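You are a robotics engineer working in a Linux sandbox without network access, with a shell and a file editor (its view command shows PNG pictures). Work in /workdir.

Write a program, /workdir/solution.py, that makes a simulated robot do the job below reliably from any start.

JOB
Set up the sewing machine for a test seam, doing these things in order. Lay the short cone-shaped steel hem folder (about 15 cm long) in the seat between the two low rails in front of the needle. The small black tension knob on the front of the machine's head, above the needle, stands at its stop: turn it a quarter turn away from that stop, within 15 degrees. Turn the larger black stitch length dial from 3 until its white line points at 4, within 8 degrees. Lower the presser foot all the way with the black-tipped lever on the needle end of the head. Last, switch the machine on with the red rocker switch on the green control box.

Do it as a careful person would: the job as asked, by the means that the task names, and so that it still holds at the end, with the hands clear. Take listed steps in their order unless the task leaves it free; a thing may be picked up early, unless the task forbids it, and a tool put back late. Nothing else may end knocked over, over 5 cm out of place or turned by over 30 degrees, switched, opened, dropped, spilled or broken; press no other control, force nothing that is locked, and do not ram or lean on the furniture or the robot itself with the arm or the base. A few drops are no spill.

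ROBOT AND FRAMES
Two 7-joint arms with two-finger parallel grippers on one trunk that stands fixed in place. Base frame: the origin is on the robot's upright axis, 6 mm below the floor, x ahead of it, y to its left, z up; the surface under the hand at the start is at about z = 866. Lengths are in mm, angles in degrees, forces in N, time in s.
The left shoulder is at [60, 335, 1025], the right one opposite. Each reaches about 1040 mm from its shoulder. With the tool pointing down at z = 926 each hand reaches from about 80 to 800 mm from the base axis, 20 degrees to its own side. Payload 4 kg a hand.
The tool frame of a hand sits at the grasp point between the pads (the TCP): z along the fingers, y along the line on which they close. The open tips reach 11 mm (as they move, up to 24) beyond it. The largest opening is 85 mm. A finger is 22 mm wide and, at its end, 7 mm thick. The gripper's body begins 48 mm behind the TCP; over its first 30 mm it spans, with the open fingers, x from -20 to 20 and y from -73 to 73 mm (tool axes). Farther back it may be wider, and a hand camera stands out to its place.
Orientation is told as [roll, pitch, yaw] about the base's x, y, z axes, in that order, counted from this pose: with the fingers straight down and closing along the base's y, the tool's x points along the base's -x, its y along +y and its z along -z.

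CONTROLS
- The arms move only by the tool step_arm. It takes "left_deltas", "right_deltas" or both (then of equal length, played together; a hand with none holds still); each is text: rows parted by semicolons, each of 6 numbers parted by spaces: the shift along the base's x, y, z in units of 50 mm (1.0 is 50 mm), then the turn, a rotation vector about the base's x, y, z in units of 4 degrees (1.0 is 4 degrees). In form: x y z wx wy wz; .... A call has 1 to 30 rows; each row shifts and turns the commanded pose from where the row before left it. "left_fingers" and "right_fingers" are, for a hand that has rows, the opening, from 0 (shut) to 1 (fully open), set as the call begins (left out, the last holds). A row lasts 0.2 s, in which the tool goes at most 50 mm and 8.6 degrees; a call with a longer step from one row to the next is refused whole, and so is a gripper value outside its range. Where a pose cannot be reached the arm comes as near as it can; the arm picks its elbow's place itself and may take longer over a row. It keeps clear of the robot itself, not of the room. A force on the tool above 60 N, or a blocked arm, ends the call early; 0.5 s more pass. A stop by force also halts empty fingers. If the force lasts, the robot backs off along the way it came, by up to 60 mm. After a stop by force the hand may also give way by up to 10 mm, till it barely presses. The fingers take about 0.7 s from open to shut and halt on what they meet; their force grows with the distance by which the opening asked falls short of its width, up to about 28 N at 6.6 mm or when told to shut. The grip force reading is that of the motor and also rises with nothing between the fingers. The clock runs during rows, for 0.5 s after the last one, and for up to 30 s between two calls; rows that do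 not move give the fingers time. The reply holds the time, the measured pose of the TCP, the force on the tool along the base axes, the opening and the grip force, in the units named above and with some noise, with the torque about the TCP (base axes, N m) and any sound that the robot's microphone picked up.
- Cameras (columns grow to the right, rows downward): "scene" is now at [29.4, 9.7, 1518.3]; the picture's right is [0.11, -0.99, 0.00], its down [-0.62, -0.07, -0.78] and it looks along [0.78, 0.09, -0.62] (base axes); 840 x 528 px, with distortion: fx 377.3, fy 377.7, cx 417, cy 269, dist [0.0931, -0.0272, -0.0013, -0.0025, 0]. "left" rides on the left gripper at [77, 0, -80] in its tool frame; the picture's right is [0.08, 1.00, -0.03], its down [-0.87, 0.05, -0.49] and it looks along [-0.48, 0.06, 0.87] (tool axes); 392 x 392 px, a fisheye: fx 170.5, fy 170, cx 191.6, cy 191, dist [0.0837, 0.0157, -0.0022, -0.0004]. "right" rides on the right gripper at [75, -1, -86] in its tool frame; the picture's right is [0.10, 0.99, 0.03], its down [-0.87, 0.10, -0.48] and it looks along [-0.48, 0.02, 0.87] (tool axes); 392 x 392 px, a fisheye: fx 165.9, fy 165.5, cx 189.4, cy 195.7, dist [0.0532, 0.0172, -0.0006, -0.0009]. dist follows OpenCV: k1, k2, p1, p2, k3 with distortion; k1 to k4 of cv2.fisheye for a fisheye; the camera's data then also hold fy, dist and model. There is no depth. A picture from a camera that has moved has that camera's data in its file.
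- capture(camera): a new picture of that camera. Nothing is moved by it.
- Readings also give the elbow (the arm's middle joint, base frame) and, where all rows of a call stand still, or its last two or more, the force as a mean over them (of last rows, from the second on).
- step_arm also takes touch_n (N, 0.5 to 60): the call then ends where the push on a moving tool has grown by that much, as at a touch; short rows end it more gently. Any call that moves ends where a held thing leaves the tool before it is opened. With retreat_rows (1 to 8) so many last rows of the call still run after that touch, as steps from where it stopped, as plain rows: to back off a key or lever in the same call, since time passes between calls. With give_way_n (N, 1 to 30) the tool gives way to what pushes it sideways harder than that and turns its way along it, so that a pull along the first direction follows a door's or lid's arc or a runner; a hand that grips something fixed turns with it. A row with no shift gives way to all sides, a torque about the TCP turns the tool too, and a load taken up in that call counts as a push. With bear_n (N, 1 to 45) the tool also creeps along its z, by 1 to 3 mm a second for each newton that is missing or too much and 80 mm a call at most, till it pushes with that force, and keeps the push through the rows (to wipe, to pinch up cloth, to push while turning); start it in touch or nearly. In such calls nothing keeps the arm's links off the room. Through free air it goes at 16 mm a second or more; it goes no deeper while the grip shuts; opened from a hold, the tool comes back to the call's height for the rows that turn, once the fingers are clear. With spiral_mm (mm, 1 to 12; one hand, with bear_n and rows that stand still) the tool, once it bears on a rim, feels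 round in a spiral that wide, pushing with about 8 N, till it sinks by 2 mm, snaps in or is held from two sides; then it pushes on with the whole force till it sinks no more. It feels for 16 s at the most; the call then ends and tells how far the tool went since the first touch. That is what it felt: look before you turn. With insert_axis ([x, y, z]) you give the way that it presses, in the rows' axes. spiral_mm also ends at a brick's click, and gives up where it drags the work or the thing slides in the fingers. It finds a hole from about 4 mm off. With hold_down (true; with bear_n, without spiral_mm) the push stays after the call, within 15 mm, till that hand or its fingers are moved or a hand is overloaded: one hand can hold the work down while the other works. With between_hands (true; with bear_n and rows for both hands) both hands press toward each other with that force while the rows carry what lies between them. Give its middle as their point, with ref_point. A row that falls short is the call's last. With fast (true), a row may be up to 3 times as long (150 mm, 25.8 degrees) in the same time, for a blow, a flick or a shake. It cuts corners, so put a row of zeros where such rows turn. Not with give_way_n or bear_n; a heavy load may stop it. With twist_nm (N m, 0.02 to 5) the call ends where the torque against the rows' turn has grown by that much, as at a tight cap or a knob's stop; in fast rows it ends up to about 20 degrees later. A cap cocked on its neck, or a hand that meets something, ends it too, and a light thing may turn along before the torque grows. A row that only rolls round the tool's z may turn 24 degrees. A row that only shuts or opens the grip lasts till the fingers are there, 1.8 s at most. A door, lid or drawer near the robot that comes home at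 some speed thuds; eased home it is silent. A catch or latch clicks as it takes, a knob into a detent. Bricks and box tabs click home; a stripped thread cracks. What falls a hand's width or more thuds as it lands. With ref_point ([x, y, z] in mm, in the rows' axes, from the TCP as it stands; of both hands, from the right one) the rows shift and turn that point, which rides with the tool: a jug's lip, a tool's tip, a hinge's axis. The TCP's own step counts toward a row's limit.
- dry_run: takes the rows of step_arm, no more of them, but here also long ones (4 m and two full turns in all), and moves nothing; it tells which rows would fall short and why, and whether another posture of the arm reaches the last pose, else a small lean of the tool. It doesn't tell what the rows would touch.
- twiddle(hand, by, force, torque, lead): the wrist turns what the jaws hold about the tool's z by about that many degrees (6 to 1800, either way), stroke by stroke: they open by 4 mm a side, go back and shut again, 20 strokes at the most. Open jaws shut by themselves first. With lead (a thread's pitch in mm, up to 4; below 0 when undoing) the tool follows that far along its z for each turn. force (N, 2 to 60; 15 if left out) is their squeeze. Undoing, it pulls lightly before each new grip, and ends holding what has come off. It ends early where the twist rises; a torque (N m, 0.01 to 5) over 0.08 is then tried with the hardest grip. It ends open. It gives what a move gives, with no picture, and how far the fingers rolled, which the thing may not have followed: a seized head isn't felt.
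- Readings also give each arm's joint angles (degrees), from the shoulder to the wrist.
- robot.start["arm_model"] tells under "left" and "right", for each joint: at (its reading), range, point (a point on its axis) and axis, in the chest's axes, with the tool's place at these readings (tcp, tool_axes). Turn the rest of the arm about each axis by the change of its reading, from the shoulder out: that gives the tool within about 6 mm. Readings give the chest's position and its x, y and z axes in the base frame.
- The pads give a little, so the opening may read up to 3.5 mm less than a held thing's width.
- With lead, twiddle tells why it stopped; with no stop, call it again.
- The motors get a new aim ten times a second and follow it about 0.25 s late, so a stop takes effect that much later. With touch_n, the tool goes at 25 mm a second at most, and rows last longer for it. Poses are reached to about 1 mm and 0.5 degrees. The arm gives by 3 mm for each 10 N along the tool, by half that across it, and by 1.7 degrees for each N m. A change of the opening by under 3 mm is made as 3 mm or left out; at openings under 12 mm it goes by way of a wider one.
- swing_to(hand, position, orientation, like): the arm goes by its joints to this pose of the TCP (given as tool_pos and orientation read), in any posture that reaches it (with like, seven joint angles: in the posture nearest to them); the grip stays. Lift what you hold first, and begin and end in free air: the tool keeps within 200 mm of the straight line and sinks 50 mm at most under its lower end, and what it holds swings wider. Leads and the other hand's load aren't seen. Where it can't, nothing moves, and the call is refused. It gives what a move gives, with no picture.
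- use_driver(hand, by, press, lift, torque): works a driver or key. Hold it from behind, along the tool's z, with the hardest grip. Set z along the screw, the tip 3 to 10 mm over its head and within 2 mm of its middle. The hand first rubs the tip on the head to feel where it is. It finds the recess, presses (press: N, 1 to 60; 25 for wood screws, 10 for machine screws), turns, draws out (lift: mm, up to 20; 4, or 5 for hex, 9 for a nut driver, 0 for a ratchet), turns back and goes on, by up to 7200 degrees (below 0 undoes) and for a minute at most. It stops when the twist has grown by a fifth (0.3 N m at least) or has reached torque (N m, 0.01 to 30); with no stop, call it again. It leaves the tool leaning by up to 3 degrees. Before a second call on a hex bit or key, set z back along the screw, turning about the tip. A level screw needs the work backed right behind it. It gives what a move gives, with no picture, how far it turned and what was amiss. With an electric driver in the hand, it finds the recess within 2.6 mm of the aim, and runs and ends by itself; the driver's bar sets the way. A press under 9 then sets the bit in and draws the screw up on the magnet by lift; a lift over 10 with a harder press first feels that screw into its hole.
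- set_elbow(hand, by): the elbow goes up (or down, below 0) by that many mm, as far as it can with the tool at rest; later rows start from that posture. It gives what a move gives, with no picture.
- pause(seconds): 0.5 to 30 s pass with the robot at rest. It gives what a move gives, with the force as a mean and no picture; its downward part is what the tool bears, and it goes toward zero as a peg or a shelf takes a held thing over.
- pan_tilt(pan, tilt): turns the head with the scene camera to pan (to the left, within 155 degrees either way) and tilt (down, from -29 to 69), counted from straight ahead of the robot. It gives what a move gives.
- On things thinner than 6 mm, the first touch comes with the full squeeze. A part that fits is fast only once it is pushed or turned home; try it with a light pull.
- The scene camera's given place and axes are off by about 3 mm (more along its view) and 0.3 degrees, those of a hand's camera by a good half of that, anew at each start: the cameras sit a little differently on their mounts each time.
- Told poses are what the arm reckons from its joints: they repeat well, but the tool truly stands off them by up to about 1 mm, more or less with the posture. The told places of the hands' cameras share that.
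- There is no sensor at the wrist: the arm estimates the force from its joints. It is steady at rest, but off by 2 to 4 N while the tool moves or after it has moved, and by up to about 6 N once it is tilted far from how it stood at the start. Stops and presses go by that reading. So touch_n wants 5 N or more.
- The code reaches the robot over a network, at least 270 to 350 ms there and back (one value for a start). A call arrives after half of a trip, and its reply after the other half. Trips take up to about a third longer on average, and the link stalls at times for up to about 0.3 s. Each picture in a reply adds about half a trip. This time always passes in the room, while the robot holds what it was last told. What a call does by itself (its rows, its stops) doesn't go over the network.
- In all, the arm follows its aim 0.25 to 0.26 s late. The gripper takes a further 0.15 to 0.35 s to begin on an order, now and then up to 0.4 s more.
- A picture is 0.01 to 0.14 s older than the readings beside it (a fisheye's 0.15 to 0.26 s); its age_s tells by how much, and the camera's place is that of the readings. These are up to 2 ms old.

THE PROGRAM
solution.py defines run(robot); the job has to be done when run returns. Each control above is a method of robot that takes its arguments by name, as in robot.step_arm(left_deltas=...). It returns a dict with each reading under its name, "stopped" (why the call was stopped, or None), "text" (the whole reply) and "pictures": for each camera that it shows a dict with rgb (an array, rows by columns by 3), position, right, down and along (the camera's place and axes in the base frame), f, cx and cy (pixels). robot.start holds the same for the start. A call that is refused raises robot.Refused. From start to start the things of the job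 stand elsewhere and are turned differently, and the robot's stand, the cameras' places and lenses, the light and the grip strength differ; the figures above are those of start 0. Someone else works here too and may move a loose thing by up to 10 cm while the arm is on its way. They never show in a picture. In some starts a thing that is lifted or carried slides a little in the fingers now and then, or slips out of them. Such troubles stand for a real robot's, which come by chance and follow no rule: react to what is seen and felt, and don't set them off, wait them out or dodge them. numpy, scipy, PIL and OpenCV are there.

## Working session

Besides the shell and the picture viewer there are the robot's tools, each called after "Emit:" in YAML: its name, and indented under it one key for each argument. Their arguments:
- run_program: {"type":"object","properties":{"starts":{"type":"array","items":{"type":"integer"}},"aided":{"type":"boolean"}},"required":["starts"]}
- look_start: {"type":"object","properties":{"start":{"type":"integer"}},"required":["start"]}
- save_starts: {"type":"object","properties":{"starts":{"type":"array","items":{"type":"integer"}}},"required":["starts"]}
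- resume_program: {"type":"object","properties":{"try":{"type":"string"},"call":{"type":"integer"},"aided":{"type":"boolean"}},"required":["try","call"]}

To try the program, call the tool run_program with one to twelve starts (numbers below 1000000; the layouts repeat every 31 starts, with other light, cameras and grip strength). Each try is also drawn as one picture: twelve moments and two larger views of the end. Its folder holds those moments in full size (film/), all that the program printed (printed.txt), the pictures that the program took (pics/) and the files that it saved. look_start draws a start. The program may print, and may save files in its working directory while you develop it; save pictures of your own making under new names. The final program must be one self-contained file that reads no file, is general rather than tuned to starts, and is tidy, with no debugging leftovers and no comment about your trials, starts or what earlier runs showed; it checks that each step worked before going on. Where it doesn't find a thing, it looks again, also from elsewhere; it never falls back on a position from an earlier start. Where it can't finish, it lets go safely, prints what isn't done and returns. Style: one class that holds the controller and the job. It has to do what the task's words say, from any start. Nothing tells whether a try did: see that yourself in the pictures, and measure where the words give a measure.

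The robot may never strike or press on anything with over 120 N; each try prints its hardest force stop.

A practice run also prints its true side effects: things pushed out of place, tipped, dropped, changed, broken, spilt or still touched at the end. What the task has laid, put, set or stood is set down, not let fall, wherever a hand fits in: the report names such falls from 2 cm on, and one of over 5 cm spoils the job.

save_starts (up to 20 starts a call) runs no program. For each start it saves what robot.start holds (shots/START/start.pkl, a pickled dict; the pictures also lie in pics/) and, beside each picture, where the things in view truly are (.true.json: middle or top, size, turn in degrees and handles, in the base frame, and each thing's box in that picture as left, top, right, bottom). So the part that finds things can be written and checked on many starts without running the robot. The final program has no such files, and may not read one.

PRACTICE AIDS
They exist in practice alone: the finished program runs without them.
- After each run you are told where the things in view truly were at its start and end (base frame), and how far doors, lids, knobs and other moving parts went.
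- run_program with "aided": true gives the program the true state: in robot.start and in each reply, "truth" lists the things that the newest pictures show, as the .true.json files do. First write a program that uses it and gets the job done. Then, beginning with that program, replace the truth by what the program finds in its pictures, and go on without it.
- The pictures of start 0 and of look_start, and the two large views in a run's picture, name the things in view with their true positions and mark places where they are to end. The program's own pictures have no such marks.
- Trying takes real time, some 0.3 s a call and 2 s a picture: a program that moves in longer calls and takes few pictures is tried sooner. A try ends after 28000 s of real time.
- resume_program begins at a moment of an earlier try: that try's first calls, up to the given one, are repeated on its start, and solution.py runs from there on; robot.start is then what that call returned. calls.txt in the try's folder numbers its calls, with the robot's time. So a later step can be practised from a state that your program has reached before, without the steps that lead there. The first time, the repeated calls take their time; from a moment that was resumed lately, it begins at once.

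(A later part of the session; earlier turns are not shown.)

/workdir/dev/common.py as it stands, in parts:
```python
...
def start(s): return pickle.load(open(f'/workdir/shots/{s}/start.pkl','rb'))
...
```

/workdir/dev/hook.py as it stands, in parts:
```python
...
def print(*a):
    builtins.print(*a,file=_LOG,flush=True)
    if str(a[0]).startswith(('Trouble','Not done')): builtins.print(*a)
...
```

Emit:
run_program:
  starts: [1976,2008,2040,2072,2104,2136,2168,2200]

```text
start 1976: the program ran to its end; ended at 261 s after 113 calls; force stops 0; side effects: none; picture: runs/029_start1976/film.png
truly, at the start (base frame, mm): short hem folder middle [506.0, 102.0, 914.0], turned -33.0 degrees; folder seat top [734.0, 178.0, 906.0], turned -86.0 degrees; thread tension knob middle [773.0, 173.0, 1024.0], turned to 0.0 degrees (shut 0.0, open 180.0); stitch length dial middle [780.0, -74.0, 1034.0], turned to 40.0 degrees (shut 0.0, open 120.0); presser foot lever middle [803.0, 250.0, 1058.0], turned to 59.0 degrees (shut 0.0, open 60.0); power switch middle [762.0, -216.0, 953.0], turned to -12.0 degrees (shut -12.0, open 12.0); flat screwdriver middle [522.0, -101.0, 920.0], turned -131.0 degrees
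truly, at the end (base frame, mm): short hem folder middle [734.0, 179.0, 916.0], turned -175.0 degrees; folder seat top [734.0, 178.0, 906.0], turned -86.0 degrees; thread tension knob middle [773.0, 173.0, 1024.0], turned to 88.7 degrees (shut 0.0, open 180.0); stitch length dial middle [780.0, -74.0, 1034.0], turned to 80.4 degrees (shut 0.0, open 120.0); presser foot lever middle [799.0, 250.0, 1006.0], turned to -0.0 degrees (shut 0.0, open 60.0); power switch middle [763.0, -216.0, 953.0], turned to 12.0 degrees (shut -12.0, open 12.0); lid middle [689.0, -395.0, 1036.0], turned -124.0 degrees; sew button middle [767.0, -275.0, 954.0], slid to -0.0 (shut 0.0, open 5.0); handwheel middle [858.0, -182.0, 1092.0], turned to 0.0 degrees (shut 0.0, open 360.0); oil bottle middle [689.0, -395.0, 972.0], turned -124.0 degrees; flat screwdriver middle [522.0, -101.0, 920.0], turned -131.0 degrees; reverse lever middle [766.0, -59.0, 974.0], turned to -0.0 degrees (shut 0.0, open 22.0); bobbin winder lever middle [843.0, -32.0, 1154.0], turned to 36.0 degrees (shut 36.0, open -14.0); empty bobbin middle [799.0, -375.0, 910.0], turned -99.0 degrees; cut tape length middle [644.0, -470.0, 905.0], its own corners [[666.0, -335.0, 905.0], [602.0, -340.0, 905.0], [622.0, -604.0, 905.0], [686.0, -600.0, 905.0]], 100% lying open; control box cable middle [856.0, -179.0, 910.0]
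truly, parts that move: thread tension knob turns from 0 (shut) to 180 (open) degrees: 0 at the start, 0 to 88.7 on the way, 88.7 at the end; stitch length dial turns from 0 (shut) to 120 (open) degrees: 40 at the start, 40 to 80.4 on the way, 80.4 at the end; presser foot lever turns from 0 (shut) to 60 (open) degrees: 59 at the start, -0 to 59 on the way, -0 at the end; power switch turns from -12 (shut) to 12 (open) degrees: -12 at the start, -12 to 12 on the way, 12 at the end; bobbin winder lever turns from 36 (shut) to -14 (open) degrees: 36 at the start, 36 to 36 on the way, 36 at the end; reverse lever turns from 0 (shut) to 22 (open) degrees: -0 at the start, -0 to -0 on the way, -0 at the end; presser foot slides from 0 (shut) to 14 (open) mm: 12 at the start, -0 to 12 on the way, -0 at the end; bobbin slide plate slides from 0 (shut) to 84 (open) mm: 0 at the start, 0 to 0 on the way, 0 at the end
The machine is set up.

start 2008: the program ran to its end; ended at 296 s after 115 calls; force stops 0; side effects: none; picture: runs/029_start2008/film.png
truly, at the start (base frame, mm): short hem folder middle [427.0, 82.0, 851.0], turned 34.0 degrees; folder seat top [593.0, 132.0, 844.0], turned -86.0 degrees; thread tension knob middle [630.0, 127.0, 954.0], turned to 0.0 degrees (shut 0.0, open 180.0); stitch length dial middle [635.0, -105.0, 964.0], turned to 40.0 degrees (shut 0.0, open 120.0); presser foot lever middle [658.0, 199.0, 986.0], turned to 58.7 degrees (shut 0.0, open 60.0); power switch middle [617.0, -239.0, 887.0], turned to -12.0 degrees (shut -12.0, open 12.0); bobbin winder lever middle [694.0, -66.0, 1077.0], turned to 36.0 degrees (shut 36.0, open -14.0); flat screwdriver middle [469.0, -178.0, 857.0], turned -66.0 degrees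; reverse lever middle [622.0, -91.0, 907.0], turned to -0.0 degrees (shut 0.0, open 22.0); handwheel middle [707.0, -207.0, 1018.0], turned to 0.0 degrees (shut 0.0, open 360.0); sew button middle [621.0, -295.0, 888.0], slid to -0.0 (shut 0.0, open 5.0); lid middle [570.0, -422.0, 965.0], turned 148.0 degrees; control box cable middle [706.0, -205.0, 847.0]; oil bottle middle [570.0, -422.0, 906.0], turned 148.0 degrees; presser foot middle [694.0, 150.0, 889.0], slid to 11.2 (shut 0.0, open 13.0); canvas test swatch middle [518.0, 387.0, 844.0], its own corners [[419.0, 413.0, 843.0], [426.0, 347.0, 843.0], [617.0, 365.0, 843.0], [610.0, 429.0, 843.0]], 100% lying open
truly, at the end (base frame, mm): short hem folder middle [591.0, 132.0, 853.0], turned -178.0 degrees; folder seat top [593.0, 132.0, 844.0], turned -86.0 degrees; thread tension knob middle [630.0, 127.0, 954.0], turned to 88.8 degrees (shut 0.0, open 180.0); stitch length dial middle [635.0, -105.0, 964.0], turned to 79.2 degrees (shut 0.0, open 120.0); presser foot lever middle [654.0, 199.0, 938.0], turned to -0.0 degrees (shut 0.0, open 60.0); power switch middle [618.0, -239.0, 887.0], turned to 12.0 degrees (shut -12.0, open 12.0); lid middle [570.0, -422.0, 965.0], turned 148.0 degrees; flat screwdriver middle [469.0, -178.0, 857.0], turned -66.0 degrees; sew button middle [621.0, -295.0, 888.0], slid to -0.0 (shut 0.0, open 5.0); handwheel middle [707.0, -207.0, 1018.0], turned to 0.0 degrees (shut 0.0, open 360.0); oil bottle middle [570.0, -422.0, 906.0], turned 148.0 degrees; reverse lever middle [622.0, -91.0, 907.0], turned to -0.0 degrees (shut 0.0, open 22.0); bobbin winder lever middle [694.0, -66.0, 1077.0], turned to 36.0 degrees (shut 36.0, open -14.0); cut tape length middle [504.0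, -477.0, 843.0], its own corners [[526.0, -351.0, 843.0], [466.0, -355.0, 843.0], [482.0, -604.0, 843.0], [542.0, -600.0, 843.0]], 100% lying open; control box cable middle [706.0, -205.0, 847.0]; empty bobbin middle [702.0, -371.0, 848.0], turned -115.0 degrees
truly, parts that move: thread tension knob turns from 0 (shut) to 180 (open) degrees: 0 at the start, 0 to 88.8 on the way, 88.8 at the end; stitch length dial turns from 0 (shut) to 120 (open) degrees: 40 at the start, 40 to 79.2 on the way, 79.2 at the end; presser foot lever turns from 0 (shut) to 60 (open) degrees: 58.7 at the start, -0 to 58.7 on the way, -0 at the end; power switch turns from -12 (shut) to 12 (open) degrees: -12 at the start, -12 to 12 on the way, 12 at the end; bobbin winder lever turns from 36 (shut) to -14 (open) degrees: 36 at the start, 36 to 36 on the way, 36 at the end; reverse lever turns from 0 (shut) to 22 (open) degrees: -0 at the start, -0 to -0 on the way, -0 at the end; handwheel turns from 0 (shut) to 360 (open) degrees: 0 at the start, 0 to 0 on the way, 0 at the end; sew button slides from 0 (shut) to 5 (open) mm: -0 at the start, -0 to -0 on the way, -0 at the end
The machine is set up.

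start 2040: the program ran to its end; ended at 282 s after 118 calls; force stops 0; side effects: none; picture: runs/029_start2040/film.png
truly, at the start (base frame, mm): short hem folder middle [632.0, 37.0, 908.0], turned -87.0 degrees; folder seat top [853.0, 162.0, 900.0], turned -84.0 degrees; thread tension knob middle [893.0, 158.0, 1018.0], turned to 0.0 degrees (shut 0.0, open 180.0); stitch length dial middle [909.0, -90.0, 1028.0], turned to 40.0 degrees (shut 0.0, open 120.0); presser foot lever middle [920.0, 236.0, 1052.0], turned to 58.9 degrees (shut 0.0, open 60.0); power switch middle [896.0, -233.0, 946.0], turned to -12.0 degrees (shut -12.0, open 12.0); lid middle [606.0, 281.0, 1030.0], turned 160.0 degrees; oil bottle middle [606.0, 281.0, 966.0], turned 160.0 degrees
truly, at the end (base frame, mm): short hem folder middle [853.0, 162.0, 910.0], turned -173.0 degrees; folder seat top [853.0, 162.0, 900.0], turned -84.0 degrees; thread tension knob middle [893.0, 158.0, 1018.0], turned to 89.3 degrees (shut 0.0, open 180.0); stitch length dial middle [909.0, -90.0, 1028.0], turned to 80.7 degrees (shut 0.0, open 120.0); presser foot lever middle [916.0, 236.0, 1000.0], turned to -0.0 degrees (shut 0.0, open 60.0); power switch middle [897.0, -233.0, 946.0], turned to 12.0 degrees (shut -12.0, open 12.0); flat screwdriver middle [772.0, -169.0, 914.0], turned -123.0 degrees; sew button middle [903.0, -292.0, 947.0], slid to -0.0 (shut 0.0, open 5.0); handwheel middle [991.0, -195.0, 1086.0], turned to 0.0 degrees (shut 0.0, open 360.0); reverse lever middle [895.0, -75.0, 967.0], turned to -0.0 degrees (shut 0.0, open 22.0); cut tape length middle [786.0, -492.0, 899.0], its own corners [[804.0, -356.0, 899.0], [740.0, -363.0, 899.0],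 [768.0, -628.0, 899.0], [833.0, -621.0, 899.0]], 100% lying open; bobbin winder lever middle [971.0, -45.0, 1149.0], turned to 36.0 degrees (shut 36.0, open -14.0); empty bobbin middle [972.0, -345.0, 904.0], turned -103.0 degrees; control box cable middle [989.0, -193.0, 904.0]; lid middle [606.0, 281.0, 1030.0], turned 160.0 degrees
truly, parts that move: thread tension knob turns from 0 (shut) to 180 (open) degrees: 0 at the start, 0 to 89.3 on the way, 89.3 at the end; stitch length dial turns from 0 (shut) to 120 (open) degrees: 40 at the start, 40 to 80.7 on the way, 80.7 at the end; presser foot lever turns from 0 (shut) to 60 (open) degrees: 58.9 at the start, -0 to 58.9 on the way, -0 at the end; power switch turns from -12 (shut) to 12 (open) degrees: -12 at the start, -12 to 12 on the way, 12 at the end; reverse lever turns from 0 (shut) to 22 (open) degrees: -0 at the start, -0 to -0 on the way, -0 at the end; bobbin winder lever turns from 36 (shut) to -14 (open) degrees: 36 at the start, 36 to 36 on the way, 36 at the end; presser foot slides from 0 (shut) to 14 (open) mm: 12 at the start, -0 to 12 on the way, -0 at the end; bobbin slide plate slides from 0 (shut) to 84 (open) mm: 0 at the start, 0 to 0 on the way, 0 at the end
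The machine is set up.

start 2072: the program ran to its end; ended at 228 s after 98 calls; force stops 0; side effects: none; picture: runs/029_start2072/film.png
truly, at the start (base frame, mm): short hem folder middle [753.0, 198.0, 869.0], turned 161.0 degrees; folder seat top [824.0, 304.0, 862.0], turned -91.0 degrees; thread tension knob middle [861.0, 295.0, 973.0], turned to 0.0 degrees (shut 0.0, open 180.0); stitch length dial middle [846.0, 60.0, 983.0], turned to 40.0 degrees (shut 0.0, open 120.0); presser foot lever middle [895.0, 366.0, 1006.0], turned to 58.6 degrees (shut 0.0, open 60.0); power switch middle [816.0, -73.0, 906.0], turned to -12.0 degrees (shut -12.0, open 12.0); lid middle [599.0, 388.0, 985.0], turned 17.0 degrees; oil bottle middle [599.0, 388.0, 925.0], turned 17.0 degrees; flat screwdriver middle [612.0, -16.0, 875.0], turned -90.0 degrees
truly, at the end (base frame, mm): short hem folder middle [822.0, 303.0, 871.0], turned 179.0 degrees; folder seat top [824.0, 304.0, 862.0], turned -91.0 degrees; thread tension knob middle [861.0, 295.0, 973.0], turned to 89.9 degrees (shut 0.0, open 180.0); stitch length dial middle [846.0, 60.0, 983.0], turned to 81.3 degrees (shut 0.0, open 120.0); presser foot lever middle [892.0, 366.0, 957.0], turned to -0.0 degrees (shut 0.0, open 60.0); power switch middle [817.0, -73.0, 906.0], turned to 12.0 degrees (shut -12.0, open 12.0); flat screwdriver middle [612.0, -16.0, 875.0], turned -90.0 degrees; sew button middle [815.0, -130.0, 907.0], slid to -0.0 (shut 0.0, open 5.0); handwheel middle [910.0, -49.0, 1038.0], turned to 0.0 degrees (shut 0.0, open 360.0); reverse lever middle [834.0, 76.0, 926.0], turned to -0.0 degrees (shut 0.0, open 22.0); cut tape length middle [682.0, -304.0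, 860.0], its own corners [[715.0, -178.0, 860.0], [653.0, -177.0, 860.0], [649.0, -430.0, 860.0], [710.0, -431.0, 860.0]], 100% lying open; bobbin winder lever middle [909.0, 95.0, 1098.0], turned to 36.0 degrees (shut 36.0, open -14.0); empty bobbin middle [842.0, -211.0, 865.0], turned -35.0 degrees; control box cable middle [909.0, -47.0, 865.0]
truly, parts that move: thread tension knob turns from 0 (shut) to 180 (open) degrees: 0 at the start, 0 to 89.9 on the way, 89.9 at the end; stitch length dial turns from 0 (shut) to 120 (open) degrees: 40 at the start, 40 to 81.3 on the way, 81.3 at the end; presser foot lever turns from 0 (shut) to 60 (open) degrees: 58.6 at the start, -0 to 58.6 on the way, -0 at the end; power switch turns from -12 (shut) to 12 (open) degrees: -12 at the start, -12 to 12 on the way, 12 at the end; reverse lever turns from 0 (shut) to 22 (open) degrees: -0 at the start, -0 to -0 on the way, -0 at the end; bobbin winder lever turns from 36 (shut) to -14 (open) degrees: 36 at the start, 36 to 36 on the way, 36 at the end; presser foot slides from 0 (shut) to 14 (open) mm: 11.3 at the start, 0 to 11.3 on the way, -0 at the end; bobbin slide plate slides from 0 (shut) to 80 (open) mm: 0 at the start, 0 to 0 on the way, 0 at the end
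The machine is set up.

start 2104: the program ran to its end; ended at 263 s after 115 calls; force stops 0; side effects: none; picture: runs/029_start2104/film.png
truly, at the start (base frame, mm): short hem folder middle [367.0, -50.0, 915.0], turned 35.0 degrees; folder seat top [747.0, 35.0, 907.0], turned -87.0 degrees; thread tension knob middle [787.0, 28.0, 1026.0], turned to 0.0 degrees (shut 0.0, open 180.0); stitch length dial middle [788.0, -223.0, 1036.0], turned to 40.0 degrees (shut 0.0, open 120.0); presser foot lever middle [819.0, 106.0, 1061.0], turned to 60.0 degrees (shut 0.0, open 60.0); power switch middle [766.0, -367.0, 954.0], turned to -12.0 degrees (shut -12.0, open 12.0); lid middle [556.0, 190.0, 1038.0], turned 74.0 degrees; oil bottle middle [556.0, 190.0, 974.0], turned 74.0 degrees; flat screwdriver middle [588.0, -350.0, 921.0], turned -82.0 degrees; reverse lever middle [774.0, -207.0, 975.0], turned to -0.0 degrees (shut 0.0, open 22.0)
truly, at the end (base frame, mm): short hem folder middle [747.0, 34.0, 916.0], turned -176.0 degrees; folder seat top [747.0, 35.0, 907.0], turned -87.0 degrees; thread tension knob middle [787.0, 28.0, 1026.0], turned to 88.0 degrees (shut 0.0, open 180.0); stitch length dial middle [788.0, -223.0, 1036.0], turned to 81.4 degrees (shut 0.0, open 120.0); presser foot lever middle [815.0, 106.0, 1008.0], turned to -0.0 degrees (shut 0.0, open 60.0); power switch middle [767.0, -367.0, 954.0], turned to 12.0 degrees (shut -12.0, open 12.0); flat screwdriver middle [588.0, -350.0, 921.0], turned -82.0 degrees; sew button middle [769.0, -427.0, 955.0], slid to -0.0 (shut 0.0, open 5.0); handwheel middle [864.0, -334.0, 1095.0], turned to 0.0 degrees (shut 0.0, open 360.0); reverse lever middle [774.0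, -207.0, 975.0], turned to -0.0 degrees (shut 0.0, open 22.0); bobbin winder lever middle [853.0, -181.0, 1158.0], turned to 36.0 degrees (shut 36.0, open -14.0); cut tape length middle [640.0, -622.0, 905.0], its own corners [[666.0, -486.0, 905.0], [601.0, -489.0, 905.0], [614.0, -758.0, 905.0], [679.0, -755.0, 905.0]], 100% lying open; control box cable middle [863.0, -332.0, 911.0]; empty bobbin middle [861.0, -584.0, 911.0], turned -28.0 degrees
truly, parts that move: thread tension knob turns from 0 (shut) to 180 (open) degrees: 0 at the start, 0 to 88 on the way, 88 at the end; stitch length dial turns from 0 (shut) to 120 (open) degrees: 40 at the start, 40 to 81.4 on the way, 81.4 at the end; presser foot lever turns from 0 (shut) to 60 (open) degrees: 60 at the start, -0 to 60 on the way, -0 at the end; power switch turns from -12 (shut) to 12 (open) degrees: -12 at the start, -12 to 12 on the way, 12 at the end; reverse lever turns from 0 (shut) to 22 (open) degrees: -0 at the start, -0 to -0 on the way, -0 at the end; bobbin winder lever turns from 36 (shut) to -14 (open) degrees: 36 at the start, 36 to 36 on the way, 36 at the end; presser foot slides from 0 (shut) to 15 (open) mm: 12.4 at the start, -0 to 12.4 on the way, -0 at the end; bobbin slide plate slides from 0 (shut) to 85 (open) mm: 0 at the start, 0 to 0 on the way, 0 at the end
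The machine is set up.

start 2136: the program ran to its end; ended at 268 s after 114 calls; force stops 1, the hardest at 60 N; side effects: none; picture: runs/029_start2136/film.png
truly, at the start (base frame, mm): short hem folder middle [386.0, -250.0, 919.0], turned 103.0 degrees; folder seat top [756.0, -370.0, 911.0], turned -131.0 degrees; thread tension knob middle [781.0, -402.0, 1030.0], turned to 0.0 degrees (shut 0.0, open 180.0); stitch length dial middle [608.0, -583.0, 1040.0], turned to 40.0 degrees (shut 0.0, open 120.0); presser foot lever middle [857.0, -369.0, 1064.0], turned to 58.9 degrees (shut 0.0, open 60.0); power switch middle [492.0, -670.0, 958.0], turned to -12.0 degrees (shut -12.0, open 12.0); flat screwdriver middle [491.0, -464.0, 925.0], turned -136.0 degrees; reverse lever middle [609.0, -562.0, 979.0], turned to -0.0 degrees (shut 0.0, open 22.0); bobbin winder lever middle [683.0, -598.0, 1161.0], turned to 36.0 degrees (shut 36.0, open -14.0); handwheel middle [585.0, -715.0, 1099.0], turned to 0.0 degrees (shut 0.0, open 360.0); sew button middle [453.0, -716.0, 959.0], slid to -0.0 (shut 0.0, open 5.0)
truly, at the end (base frame, mm): short hem folder middle [758.0, -368.0, 921.0], turned 141.0 degrees; folder seat top [756.0, -370.0, 911.0], turned -131.0 degrees; thread tension knob middle [781.0, -402.0, 1030.0], turned to 89.0 degrees (shut 0.0, open 180.0); stitch length dial middle [608.0, -583.0, 1040.0], turned to 80.2 degrees (shut 0.0, open 120.0); presser foot lever middle [854.0, -366.0, 1012.0], turned to -0.0 degrees (shut 0.0, open 60.0); power switch middle [493.0, -671.0, 958.0], turned to 12.0 degrees (shut -12.0, open 12.0); sew button middle [453.0, -716.0, 959.0], slid to -0.0 (shut 0.0, open 5.0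); handwheel middle [585.0, -715.0, 1099.0], turned to 0.0 degrees (shut 0.0, open 360.0); flat screwdriver middle [491.0, -464.0, 925.0], turned -136.0 degrees; reverse lever middle [609.0, -562.0, 979.0], turned to -0.0 degrees (shut 0.0, open 22.0); bobbin winder lever middle [683.0, -598.0, 1161.0], turned to 36.0 degrees (shut 36.0, open -14.0); cut tape length middle [225.0, -765.0, 910.0], its own corners [[338.0, -686.0, 910.0], [289.0, -643.0, 910.0], [113.0, -845.0, 910.0], [161.0, -887.0, 910.0]], 100% lying open; control box cable middle [586.0, -712.0, 915.0]; empty bobbin middle [416.0, -902.0, 915.0], turned -79.0 degrees
truly, parts that move: thread tension knob turns from 0 (shut) to 180 (open) degrees: 0 at the start, 0 to 89 on the way, 89 at the end; stitch length dial turns from 0 (shut) to 120 (open) degrees: 40 at the start, 39.9 to 80.2 on the way, 80.2 at the end; presser foot lever turns from 0 (shut) to 60 (open) degrees: 58.9 at the start, -0 to 58.9 on the way, -0 at the end; power switch turns from -12 (shut) to 12 (open) degrees: -12 at the start, -12 to 12 on the way, 12 at the end; reverse lever turns from 0 (shut) to 22 (open) degrees: -0 at the start, -0 to -0 on the way, -0 at the end; bobbin winder lever turns from 36 (shut) to -14 (open) degrees: 36 at the start, 36 to 36 on the way, 36 at the end; handwheel turns from 0 (shut) to 360 (open) degrees: 0 at the start, 0 to 0 on the way, 0 at the end; sew button slides from 0 (shut) to 5 (open) mm: -0 at the start, -0 to -0 on the way, -0 at the end
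The machine is set up.

start 2168: the program ran to its end; ended at 296 s after 119 calls; force stops 0; side effects: none; picture: runs/029_start2168/film.png
truly, at the start (base frame, mm): short hem folder middle [638.0, -145.0, 849.0], turned 129.0 degrees; folder seat top [894.0, 37.0, 841.0], turned -87.0 degrees; thread tension knob middle [931.0, 31.0, 952.0], turned to 0.0 degrees (shut 0.0, open 180.0); stitch length dial middle [933.0, -203.0, 962.0], turned to 40.0 degrees (shut 0.0, open 120.0); presser foot lever middle [961.0, 103.0, 985.0], turned to 59.3 degrees (shut 0.0, open 60.0); power switch middle [912.0, -337.0, 885.0], turned to -12.0 degrees (shut -12.0, open 12.0)
truly, at the end (base frame, mm): short hem folder middle [897.0, 38.0, 850.0], turned -176.0 degrees; folder seat top [894.0, 37.0, 841.0], turned -87.0 degrees; thread tension knob middle [931.0, 31.0, 952.0], turned to 89.7 degrees (shut 0.0, open 180.0); stitch length dial middle [933.0, -203.0, 962.0], turned to 79.6 degrees (shut 0.0, open 120.0); presser foot lever middle [957.0, 103.0, 935.0], turned to -0.0 degrees (shut 0.0, open 60.0); power switch middle [913.0, -337.0, 885.0], turned to 12.0 degrees (shut -12.0, open 12.0); lid middle [828.0, -527.0, 964.0], turned -148.0 degrees; oil bottle middle [826.0, -527.0, 904.0], turned -148.0 degrees; sew button middle [915.0, -393.0, 886.0], slid to -0.0 (shut 0.0, open 5.0); flat screwdriver middle [847.0, -177.0, 854.0], turned -38.0 degrees; cut tape length middle [795.0, -575.0, 840.0], its own corners [[819.0, -448.0, 840.0], [758.0, -451.0, 840.0], [771.0, -702.0, 840.0], [832.0, -699.0, 840.0]], 100% lying open; reverse lever middle [920.0, -188.0, 905.0], turned to -0.0 degrees (shut 0.0, open 22.0); handwheel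 middle [1004.0, -307.0, 1017.0], turned to 0.0 degrees (shut 0.0, open 360.0); bobbin winder lever middle [993.0, -164.0, 1075.0], turned to 36.0 degrees (shut 36.0, open -14.0); control box cable middle [1002.0, -304.0, 845.0]
truly, parts that move: thread tension knob turns from 0 (shut) to 180 (open) degrees: 0 at the start, 0 to 89.7 on the way, 89.7 at the end; stitch length dial turns from 0 (shut) to 120 (open) degrees: 40 at the start, 40 to 79.6 on the way, 79.6 at the end; presser foot lever turns from 0 (shut) to 60 (open) degrees: 59.3 at the start, -0 to 59.3 on the way, -0 at the end; power switch turns from -12 (shut) to 12 (open) degrees: -12 at the start, -12 to 12 on the way, 12 at the end; reverse lever turns from 0 (shut) to 22 (open) degrees: -0 at the start, -0 to -0 on the way, -0 at the end; bobbin winder lever turns from 36 (shut) to -14 (open) degrees: 36 at the start, 36 to 36 on the way, 36 at the end; presser foot slides from 0 (shut) to 14 (open) mm: 11.4 at the start, -0.2 to 11.4 on the way, -0 at the end; bobbin slide plate slides from 0 (shut) to 79 (open) mm: 0 at the start, 0 to 0 on the way, 0 at the end
The machine is set up.

start 2200: the program ran to its end; ended at 248 s after 97 calls; force stops 0; side effects: none; picture: runs/029_start2200/film.png
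truly, at the start (base frame, mm): short hem folder middle [322.0, 19.0, 931.0], turned -179.0 degrees; folder seat top [631.0, 138.0, 922.0], turned -87.0 degrees; thread tension knob middle [672.0, 132.0, 1043.0], turned to 0.0 degrees (shut 0.0, open 180.0); stitch length dial middle [676.0, -121.0, 1053.0], turned to 40.0 degrees (shut 0.0, open 120.0); presser foot lever middle [703.0, 211.0, 1078.0], turned to 58.7 degrees (shut 0.0, open 60.0); power switch middle [655.0, -267.0, 970.0], turned to -12.0 degrees (shut -12.0, open 12.0); flat screwdriver middle [447.0, -147.0, 937.0], turned -49.0 degrees; reverse lever middle [661.0, -106.0, 991.0], turned to -0.0 degrees (shut 0.0, open 22.0); bobbin winder lever middle [741.0, -79.0, 1176.0], turned to 36.0 degrees (shut 36.0, open -14.0); handwheel middle [754.0, -233.0, 1113.0], turned to 0.0 degrees (shut 0.0, open 360.0); sew button middle [659.0, -327.0, 971.0], slid to -0.0 (shut 0.0, open 5.0); canvas test swatch middle [552.0, 416.0, 922.0], its own corners [[444.0, 446.0, 921.0], [451.0, 374.0, 921.0], [660.0, 392.0, 922.0], [652.0, 462.0, 921.0]], 100% lying open
truly, at the end (base frame, mm): short hem folder middle [628.0, 139.0, 932.0], turned -176.0 degrees; folder seat top [631.0, 138.0, 922.0], turned -87.0 degrees; thread tension knob middle [672.0, 132.0, 1043.0], turned to 90.1 degrees (shut 0.0, open 180.0); stitch length dial middle [676.0, -121.0, 1053.0], turned to 80.6 degrees (shut 0.0, open 120.0); presser foot lever middle [699.0, 211.0, 1025.0], turned to -0.0 degrees (shut 0.0, open 60.0); power switch middle [656.0, -267.0, 970.0], turned to 12.0 degrees (shut -12.0, open 12.0); sew button middle [659.0, -327.0, 971.0], slid to -0.0 (shut 0.0, open 5.0); handwheel middle [754.0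, -233.0, 1113.0], turned to 0.0 degrees (shut 0.0, open 360.0); flat screwdriver middle [447.0, -147.0, 937.0], turned -49.0 degrees; reverse lever middle [661.0, -106.0, 991.0], turned to -0.0 degrees (shut 0.0, open 22.0); bobbin winder lever middle [741.0, -79.0, 1176.0], turned to 36.0 degrees (shut 36.0, open -14.0); cut tape length middle [530.0, -525.0, 921.0], its own corners [[555.0, -388.0, 921.0], [489.0, -392.0, 921.0], [505.0, -663.0, 921.0], [571.0, -659.0, 921.0]], 100% lying open; empty bobbin middle [691.0, -436.0, 927.0], turned -86.0 degrees; control box cable middle [752.0, -230.0, 926.0]; steel parts dish middle [527.0, 651.0, 943.0], turned -59.0 degrees; canvas test swatch middle [552.0, 416.0, 922.0], its own corners [[444.0, 446.0, 921.0], [451.0, 374.0, 921.0], [660.0, 392.0, 922.0], [652.0, 462.0, 921.0]], 100% lying open
truly, parts that move: thread tension knob turns from 0 (shut) to 180 (open) degrees: 0 at the start, 0 to 90.1 on the way, 90.1 at the end; stitch length dial turns from 0 (shut) to 120 (open) degrees: 40 at the start, 40 to 80.6 on the way, 80.6 at the end; presser foot lever turns from 0 (shut) to 60 (open) degrees: 58.7 at the start, -0 to 58.7 on the way, -0 at the end; power switch turns from -12 (shut) to 12 (open) degrees: -12 at the start, -12 to 12 on the way, 12 at the end; reverse lever turns from 0 (shut) to 22 (open) degrees: -0 at the start, -0 to -0 on the way, -0 at the end; bobbin winder lever turns from 36 (shut) to -14 (open) degrees: 36 at the start, 36 to 36 on the way, 36 at the end; handwheel turns from 0 (shut) to 360 (open) degrees: 0 at the start, 0 to 0 on the way, 0 at the end; sew button slides from 0 (shut) to 5 (open) mm: -0 at the start, -0 to -0 on the way, -0 at the end
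The machine is set up.
```

View /workdir/runs/029_start2136/film.png

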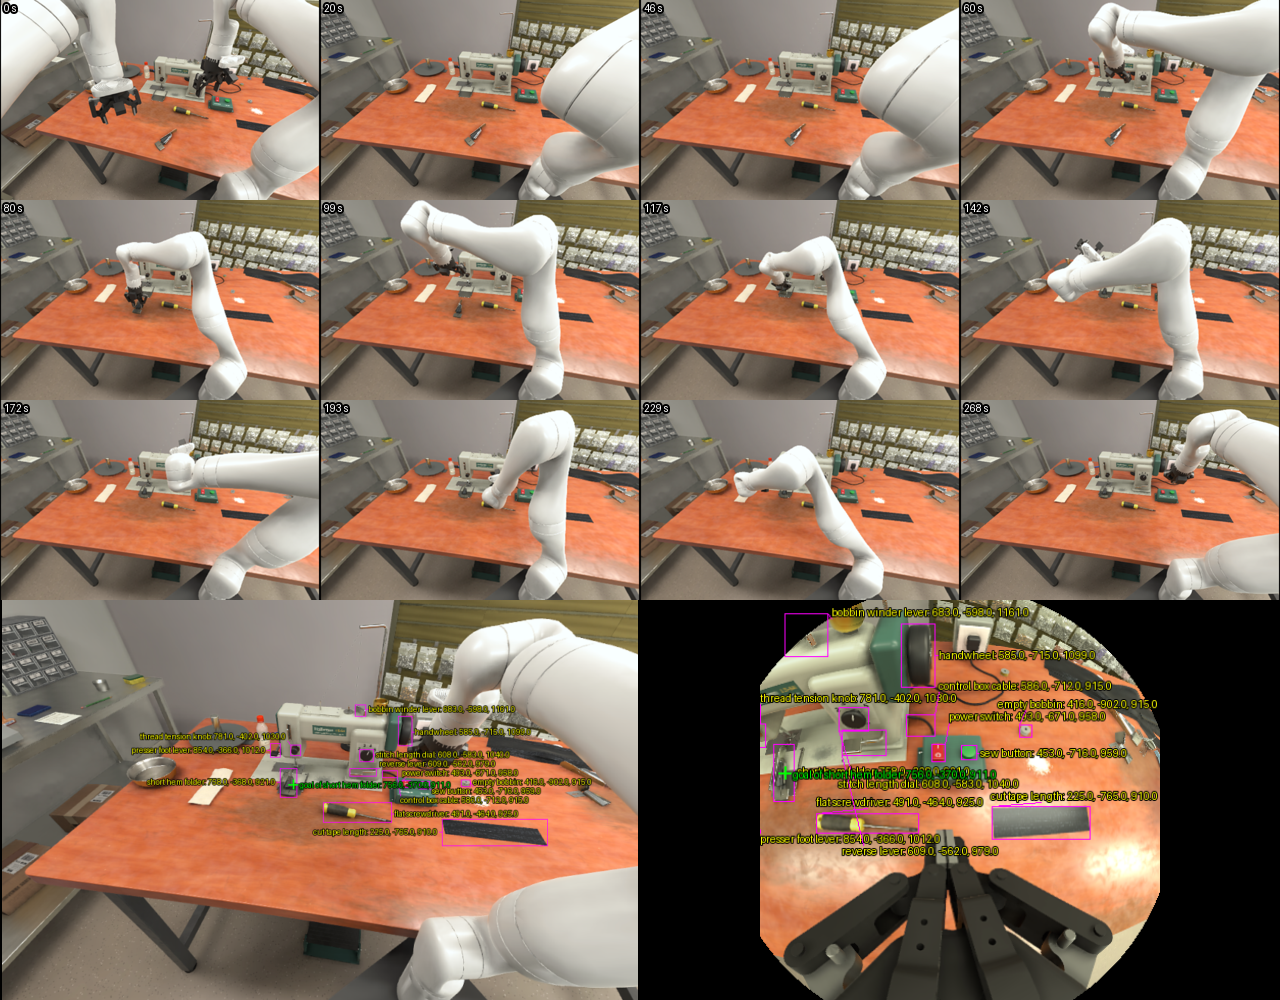

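```bash
cd /workdir && tail -16 runs/029_start2136/calls.txt
```

```text
99 242.7 s swing_to
100 243.1 s dry_run
101 245.1 s step_arm
102 245.4 s capture
103 247.2 s step_arm
104 247.8 s capture
105 250.8 s step_arm
106 253.3 s step_arm
107 255.8 s step_arm
108 258.4 s step_arm
109 260.2 s step_arm
110 261.7 s step_arm
111 263.5 s step_arm
112 263.9 s capture
113 265.5 s step_arm
114 267.5 s step_arm
```

```bash
cd /workdir && cat > solution.py <<'EOF'
def run(robot):
    print(robot.start["stopped"], "| heard:", robot.start.get("heard"))
EOF
```

```text
(no output)
```

Emit:
resume_program:
  try: "029_start2136"
  call: 109
  aided: true

```text
start 2136: the program ran to its end; ended at 260 s after 0 calls; force stops 1, the hardest at 60 N; side effects: power switch is still touched; picture: runs/030_start2136/film.png
truly, at the start (base frame, mm): short hem folder middle [386.0, -250.0, 919.0], turned 103.0 degrees; folder seat top [756.0, -370.0, 911.0], turned -131.0 degrees; thread tension knob middle [781.0, -402.0, 1030.0], turned to 0.0 degrees (shut 0.0, open 180.0); stitch length dial middle [608.0, -583.0, 1040.0], turned to 40.0 degrees (shut 0.0, open 120.0); presser foot lever middle [857.0, -369.0, 1064.0], turned to 58.9 degrees (shut 0.0, open 60.0); power switch middle [492.0, -670.0, 958.0], turned to -12.0 degrees (shut -12.0, open 12.0); flat screwdriver middle [491.0, -464.0, 925.0], turned -136.0 degrees; reverse lever middle [609.0, -562.0, 979.0], turned to -0.0 degrees (shut 0.0, open 22.0); bobbin winder lever middle [683.0, -598.0, 1161.0], turned to 36.0 degrees (shut 36.0, open -14.0); handwheel middle [585.0, -715.0, 1099.0], turned to 0.0 degrees (shut 0.0, open 360.0); sew button middle [453.0, -716.0, 959.0], slid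 to -0.0 (shut 0.0, open 5.0)
truly, at the end (base frame, mm): short hem folder middle [758.0, -368.0, 921.0], turned 141.0 degrees; folder seat top [756.0, -370.0, 911.0], turned -131.0 degrees; thread tension knob middle [781.0, -402.0, 1030.0], turned to 89.0 degrees (shut 0.0, open 180.0); stitch length dial middle [608.0, -583.0, 1040.0], turned to 80.2 degrees (shut 0.0, open 120.0); presser foot lever middle [854.0, -366.0, 1012.0], turned to -0.0 degrees (shut 0.0, open 60.0); power switch middle [493.0, -671.0, 958.0], turned to 12.0 degrees (shut -12.0, open 12.0); sew button middle [453.0, -716.0, 959.0], slid to -0.0 (shut 0.0, open 5.0); control box cable middle [586.0, -712.0, 915.0]; handwheel middle [585.0, -715.0, 1099.0], turned to 0.0 degrees (shut 0.0, open 360.0); reverse lever middle [609.0, -562.0, 979.0], turned to -0.0 degrees (shut 0.0, open 22.0); flat screwdriver middle [491.0, -464.0, 925.0], turned -136.0 degrees; sewing machine cord middle [626.0, -879.0, 914.0]; empty bobbin middle [416.0, -902.0, 915.0], turned -79.0 degrees; bobbin winder lever middle [683.0, -598.0, 1161.0], turned to 36.0 degrees (shut 36.0, open -14.0); cut tape length middle [225.0, -765.0, 910.0], its own corners [[338.0, -686.0, 910.0], [289.0, -643.0, 910.0], [113.0, -845.0, 910.0], [161.0, -887.0, 910.0]], 100% lying open; sewing machine plug middle [706.0, -995.0, 973.0], turned -131.0 degrees
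truly, parts that move: thread tension knob turns from 0 (shut) to 180 (open) degrees: 0 at the start, 0 to 89 on the way, 89 at the end; stitch length dial turns from 0 (shut) to 120 (open) degrees: 40 at the start, 39.9 to 80.2 on the way, 80.2 at the end; presser foot lever turns from 0 (shut) to 60 (open) degrees: 58.9 at the start, -0 to 58.9 on the way, -0 at the end; power switch turns from -12 (shut) to 12 (open) degrees: -12 at the start, -12 to 12 on the way, 12 at the end; reverse lever turns from 0 (shut) to 22 (open) degrees: -0 at the start, -0 to -0 on the way, -0 at the end; bobbin winder lever turns from 36 (shut) to -14 (open) degrees: 36 at the start, 36 to 36 on the way, 36 at the end; handwheel turns from 0 (shut) to 360 (open) degrees: 0 at the start, 0 to 0 on the way, 0 at the end; sew button slides from 0 (shut) to 5 (open) mm: -0 at the start, -0 to -0 on the way, -0 at the end
stopped in row 5 (right hand): the force on the tool passed its limit at 60 N (the readings are from after the stop); the commanded pose is now the measured one | heard: click
```

```bash
cd /workdir && cp dev/final_3.py solution.py && md5sum solution.py && python3 -m py_compile solution.py && tail -3 solution.py
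```

```text
8fbac2a27dbac89b9473a55a200bacc7  solution.py

def run(robot):
    SewingSetup(robot).run()
```

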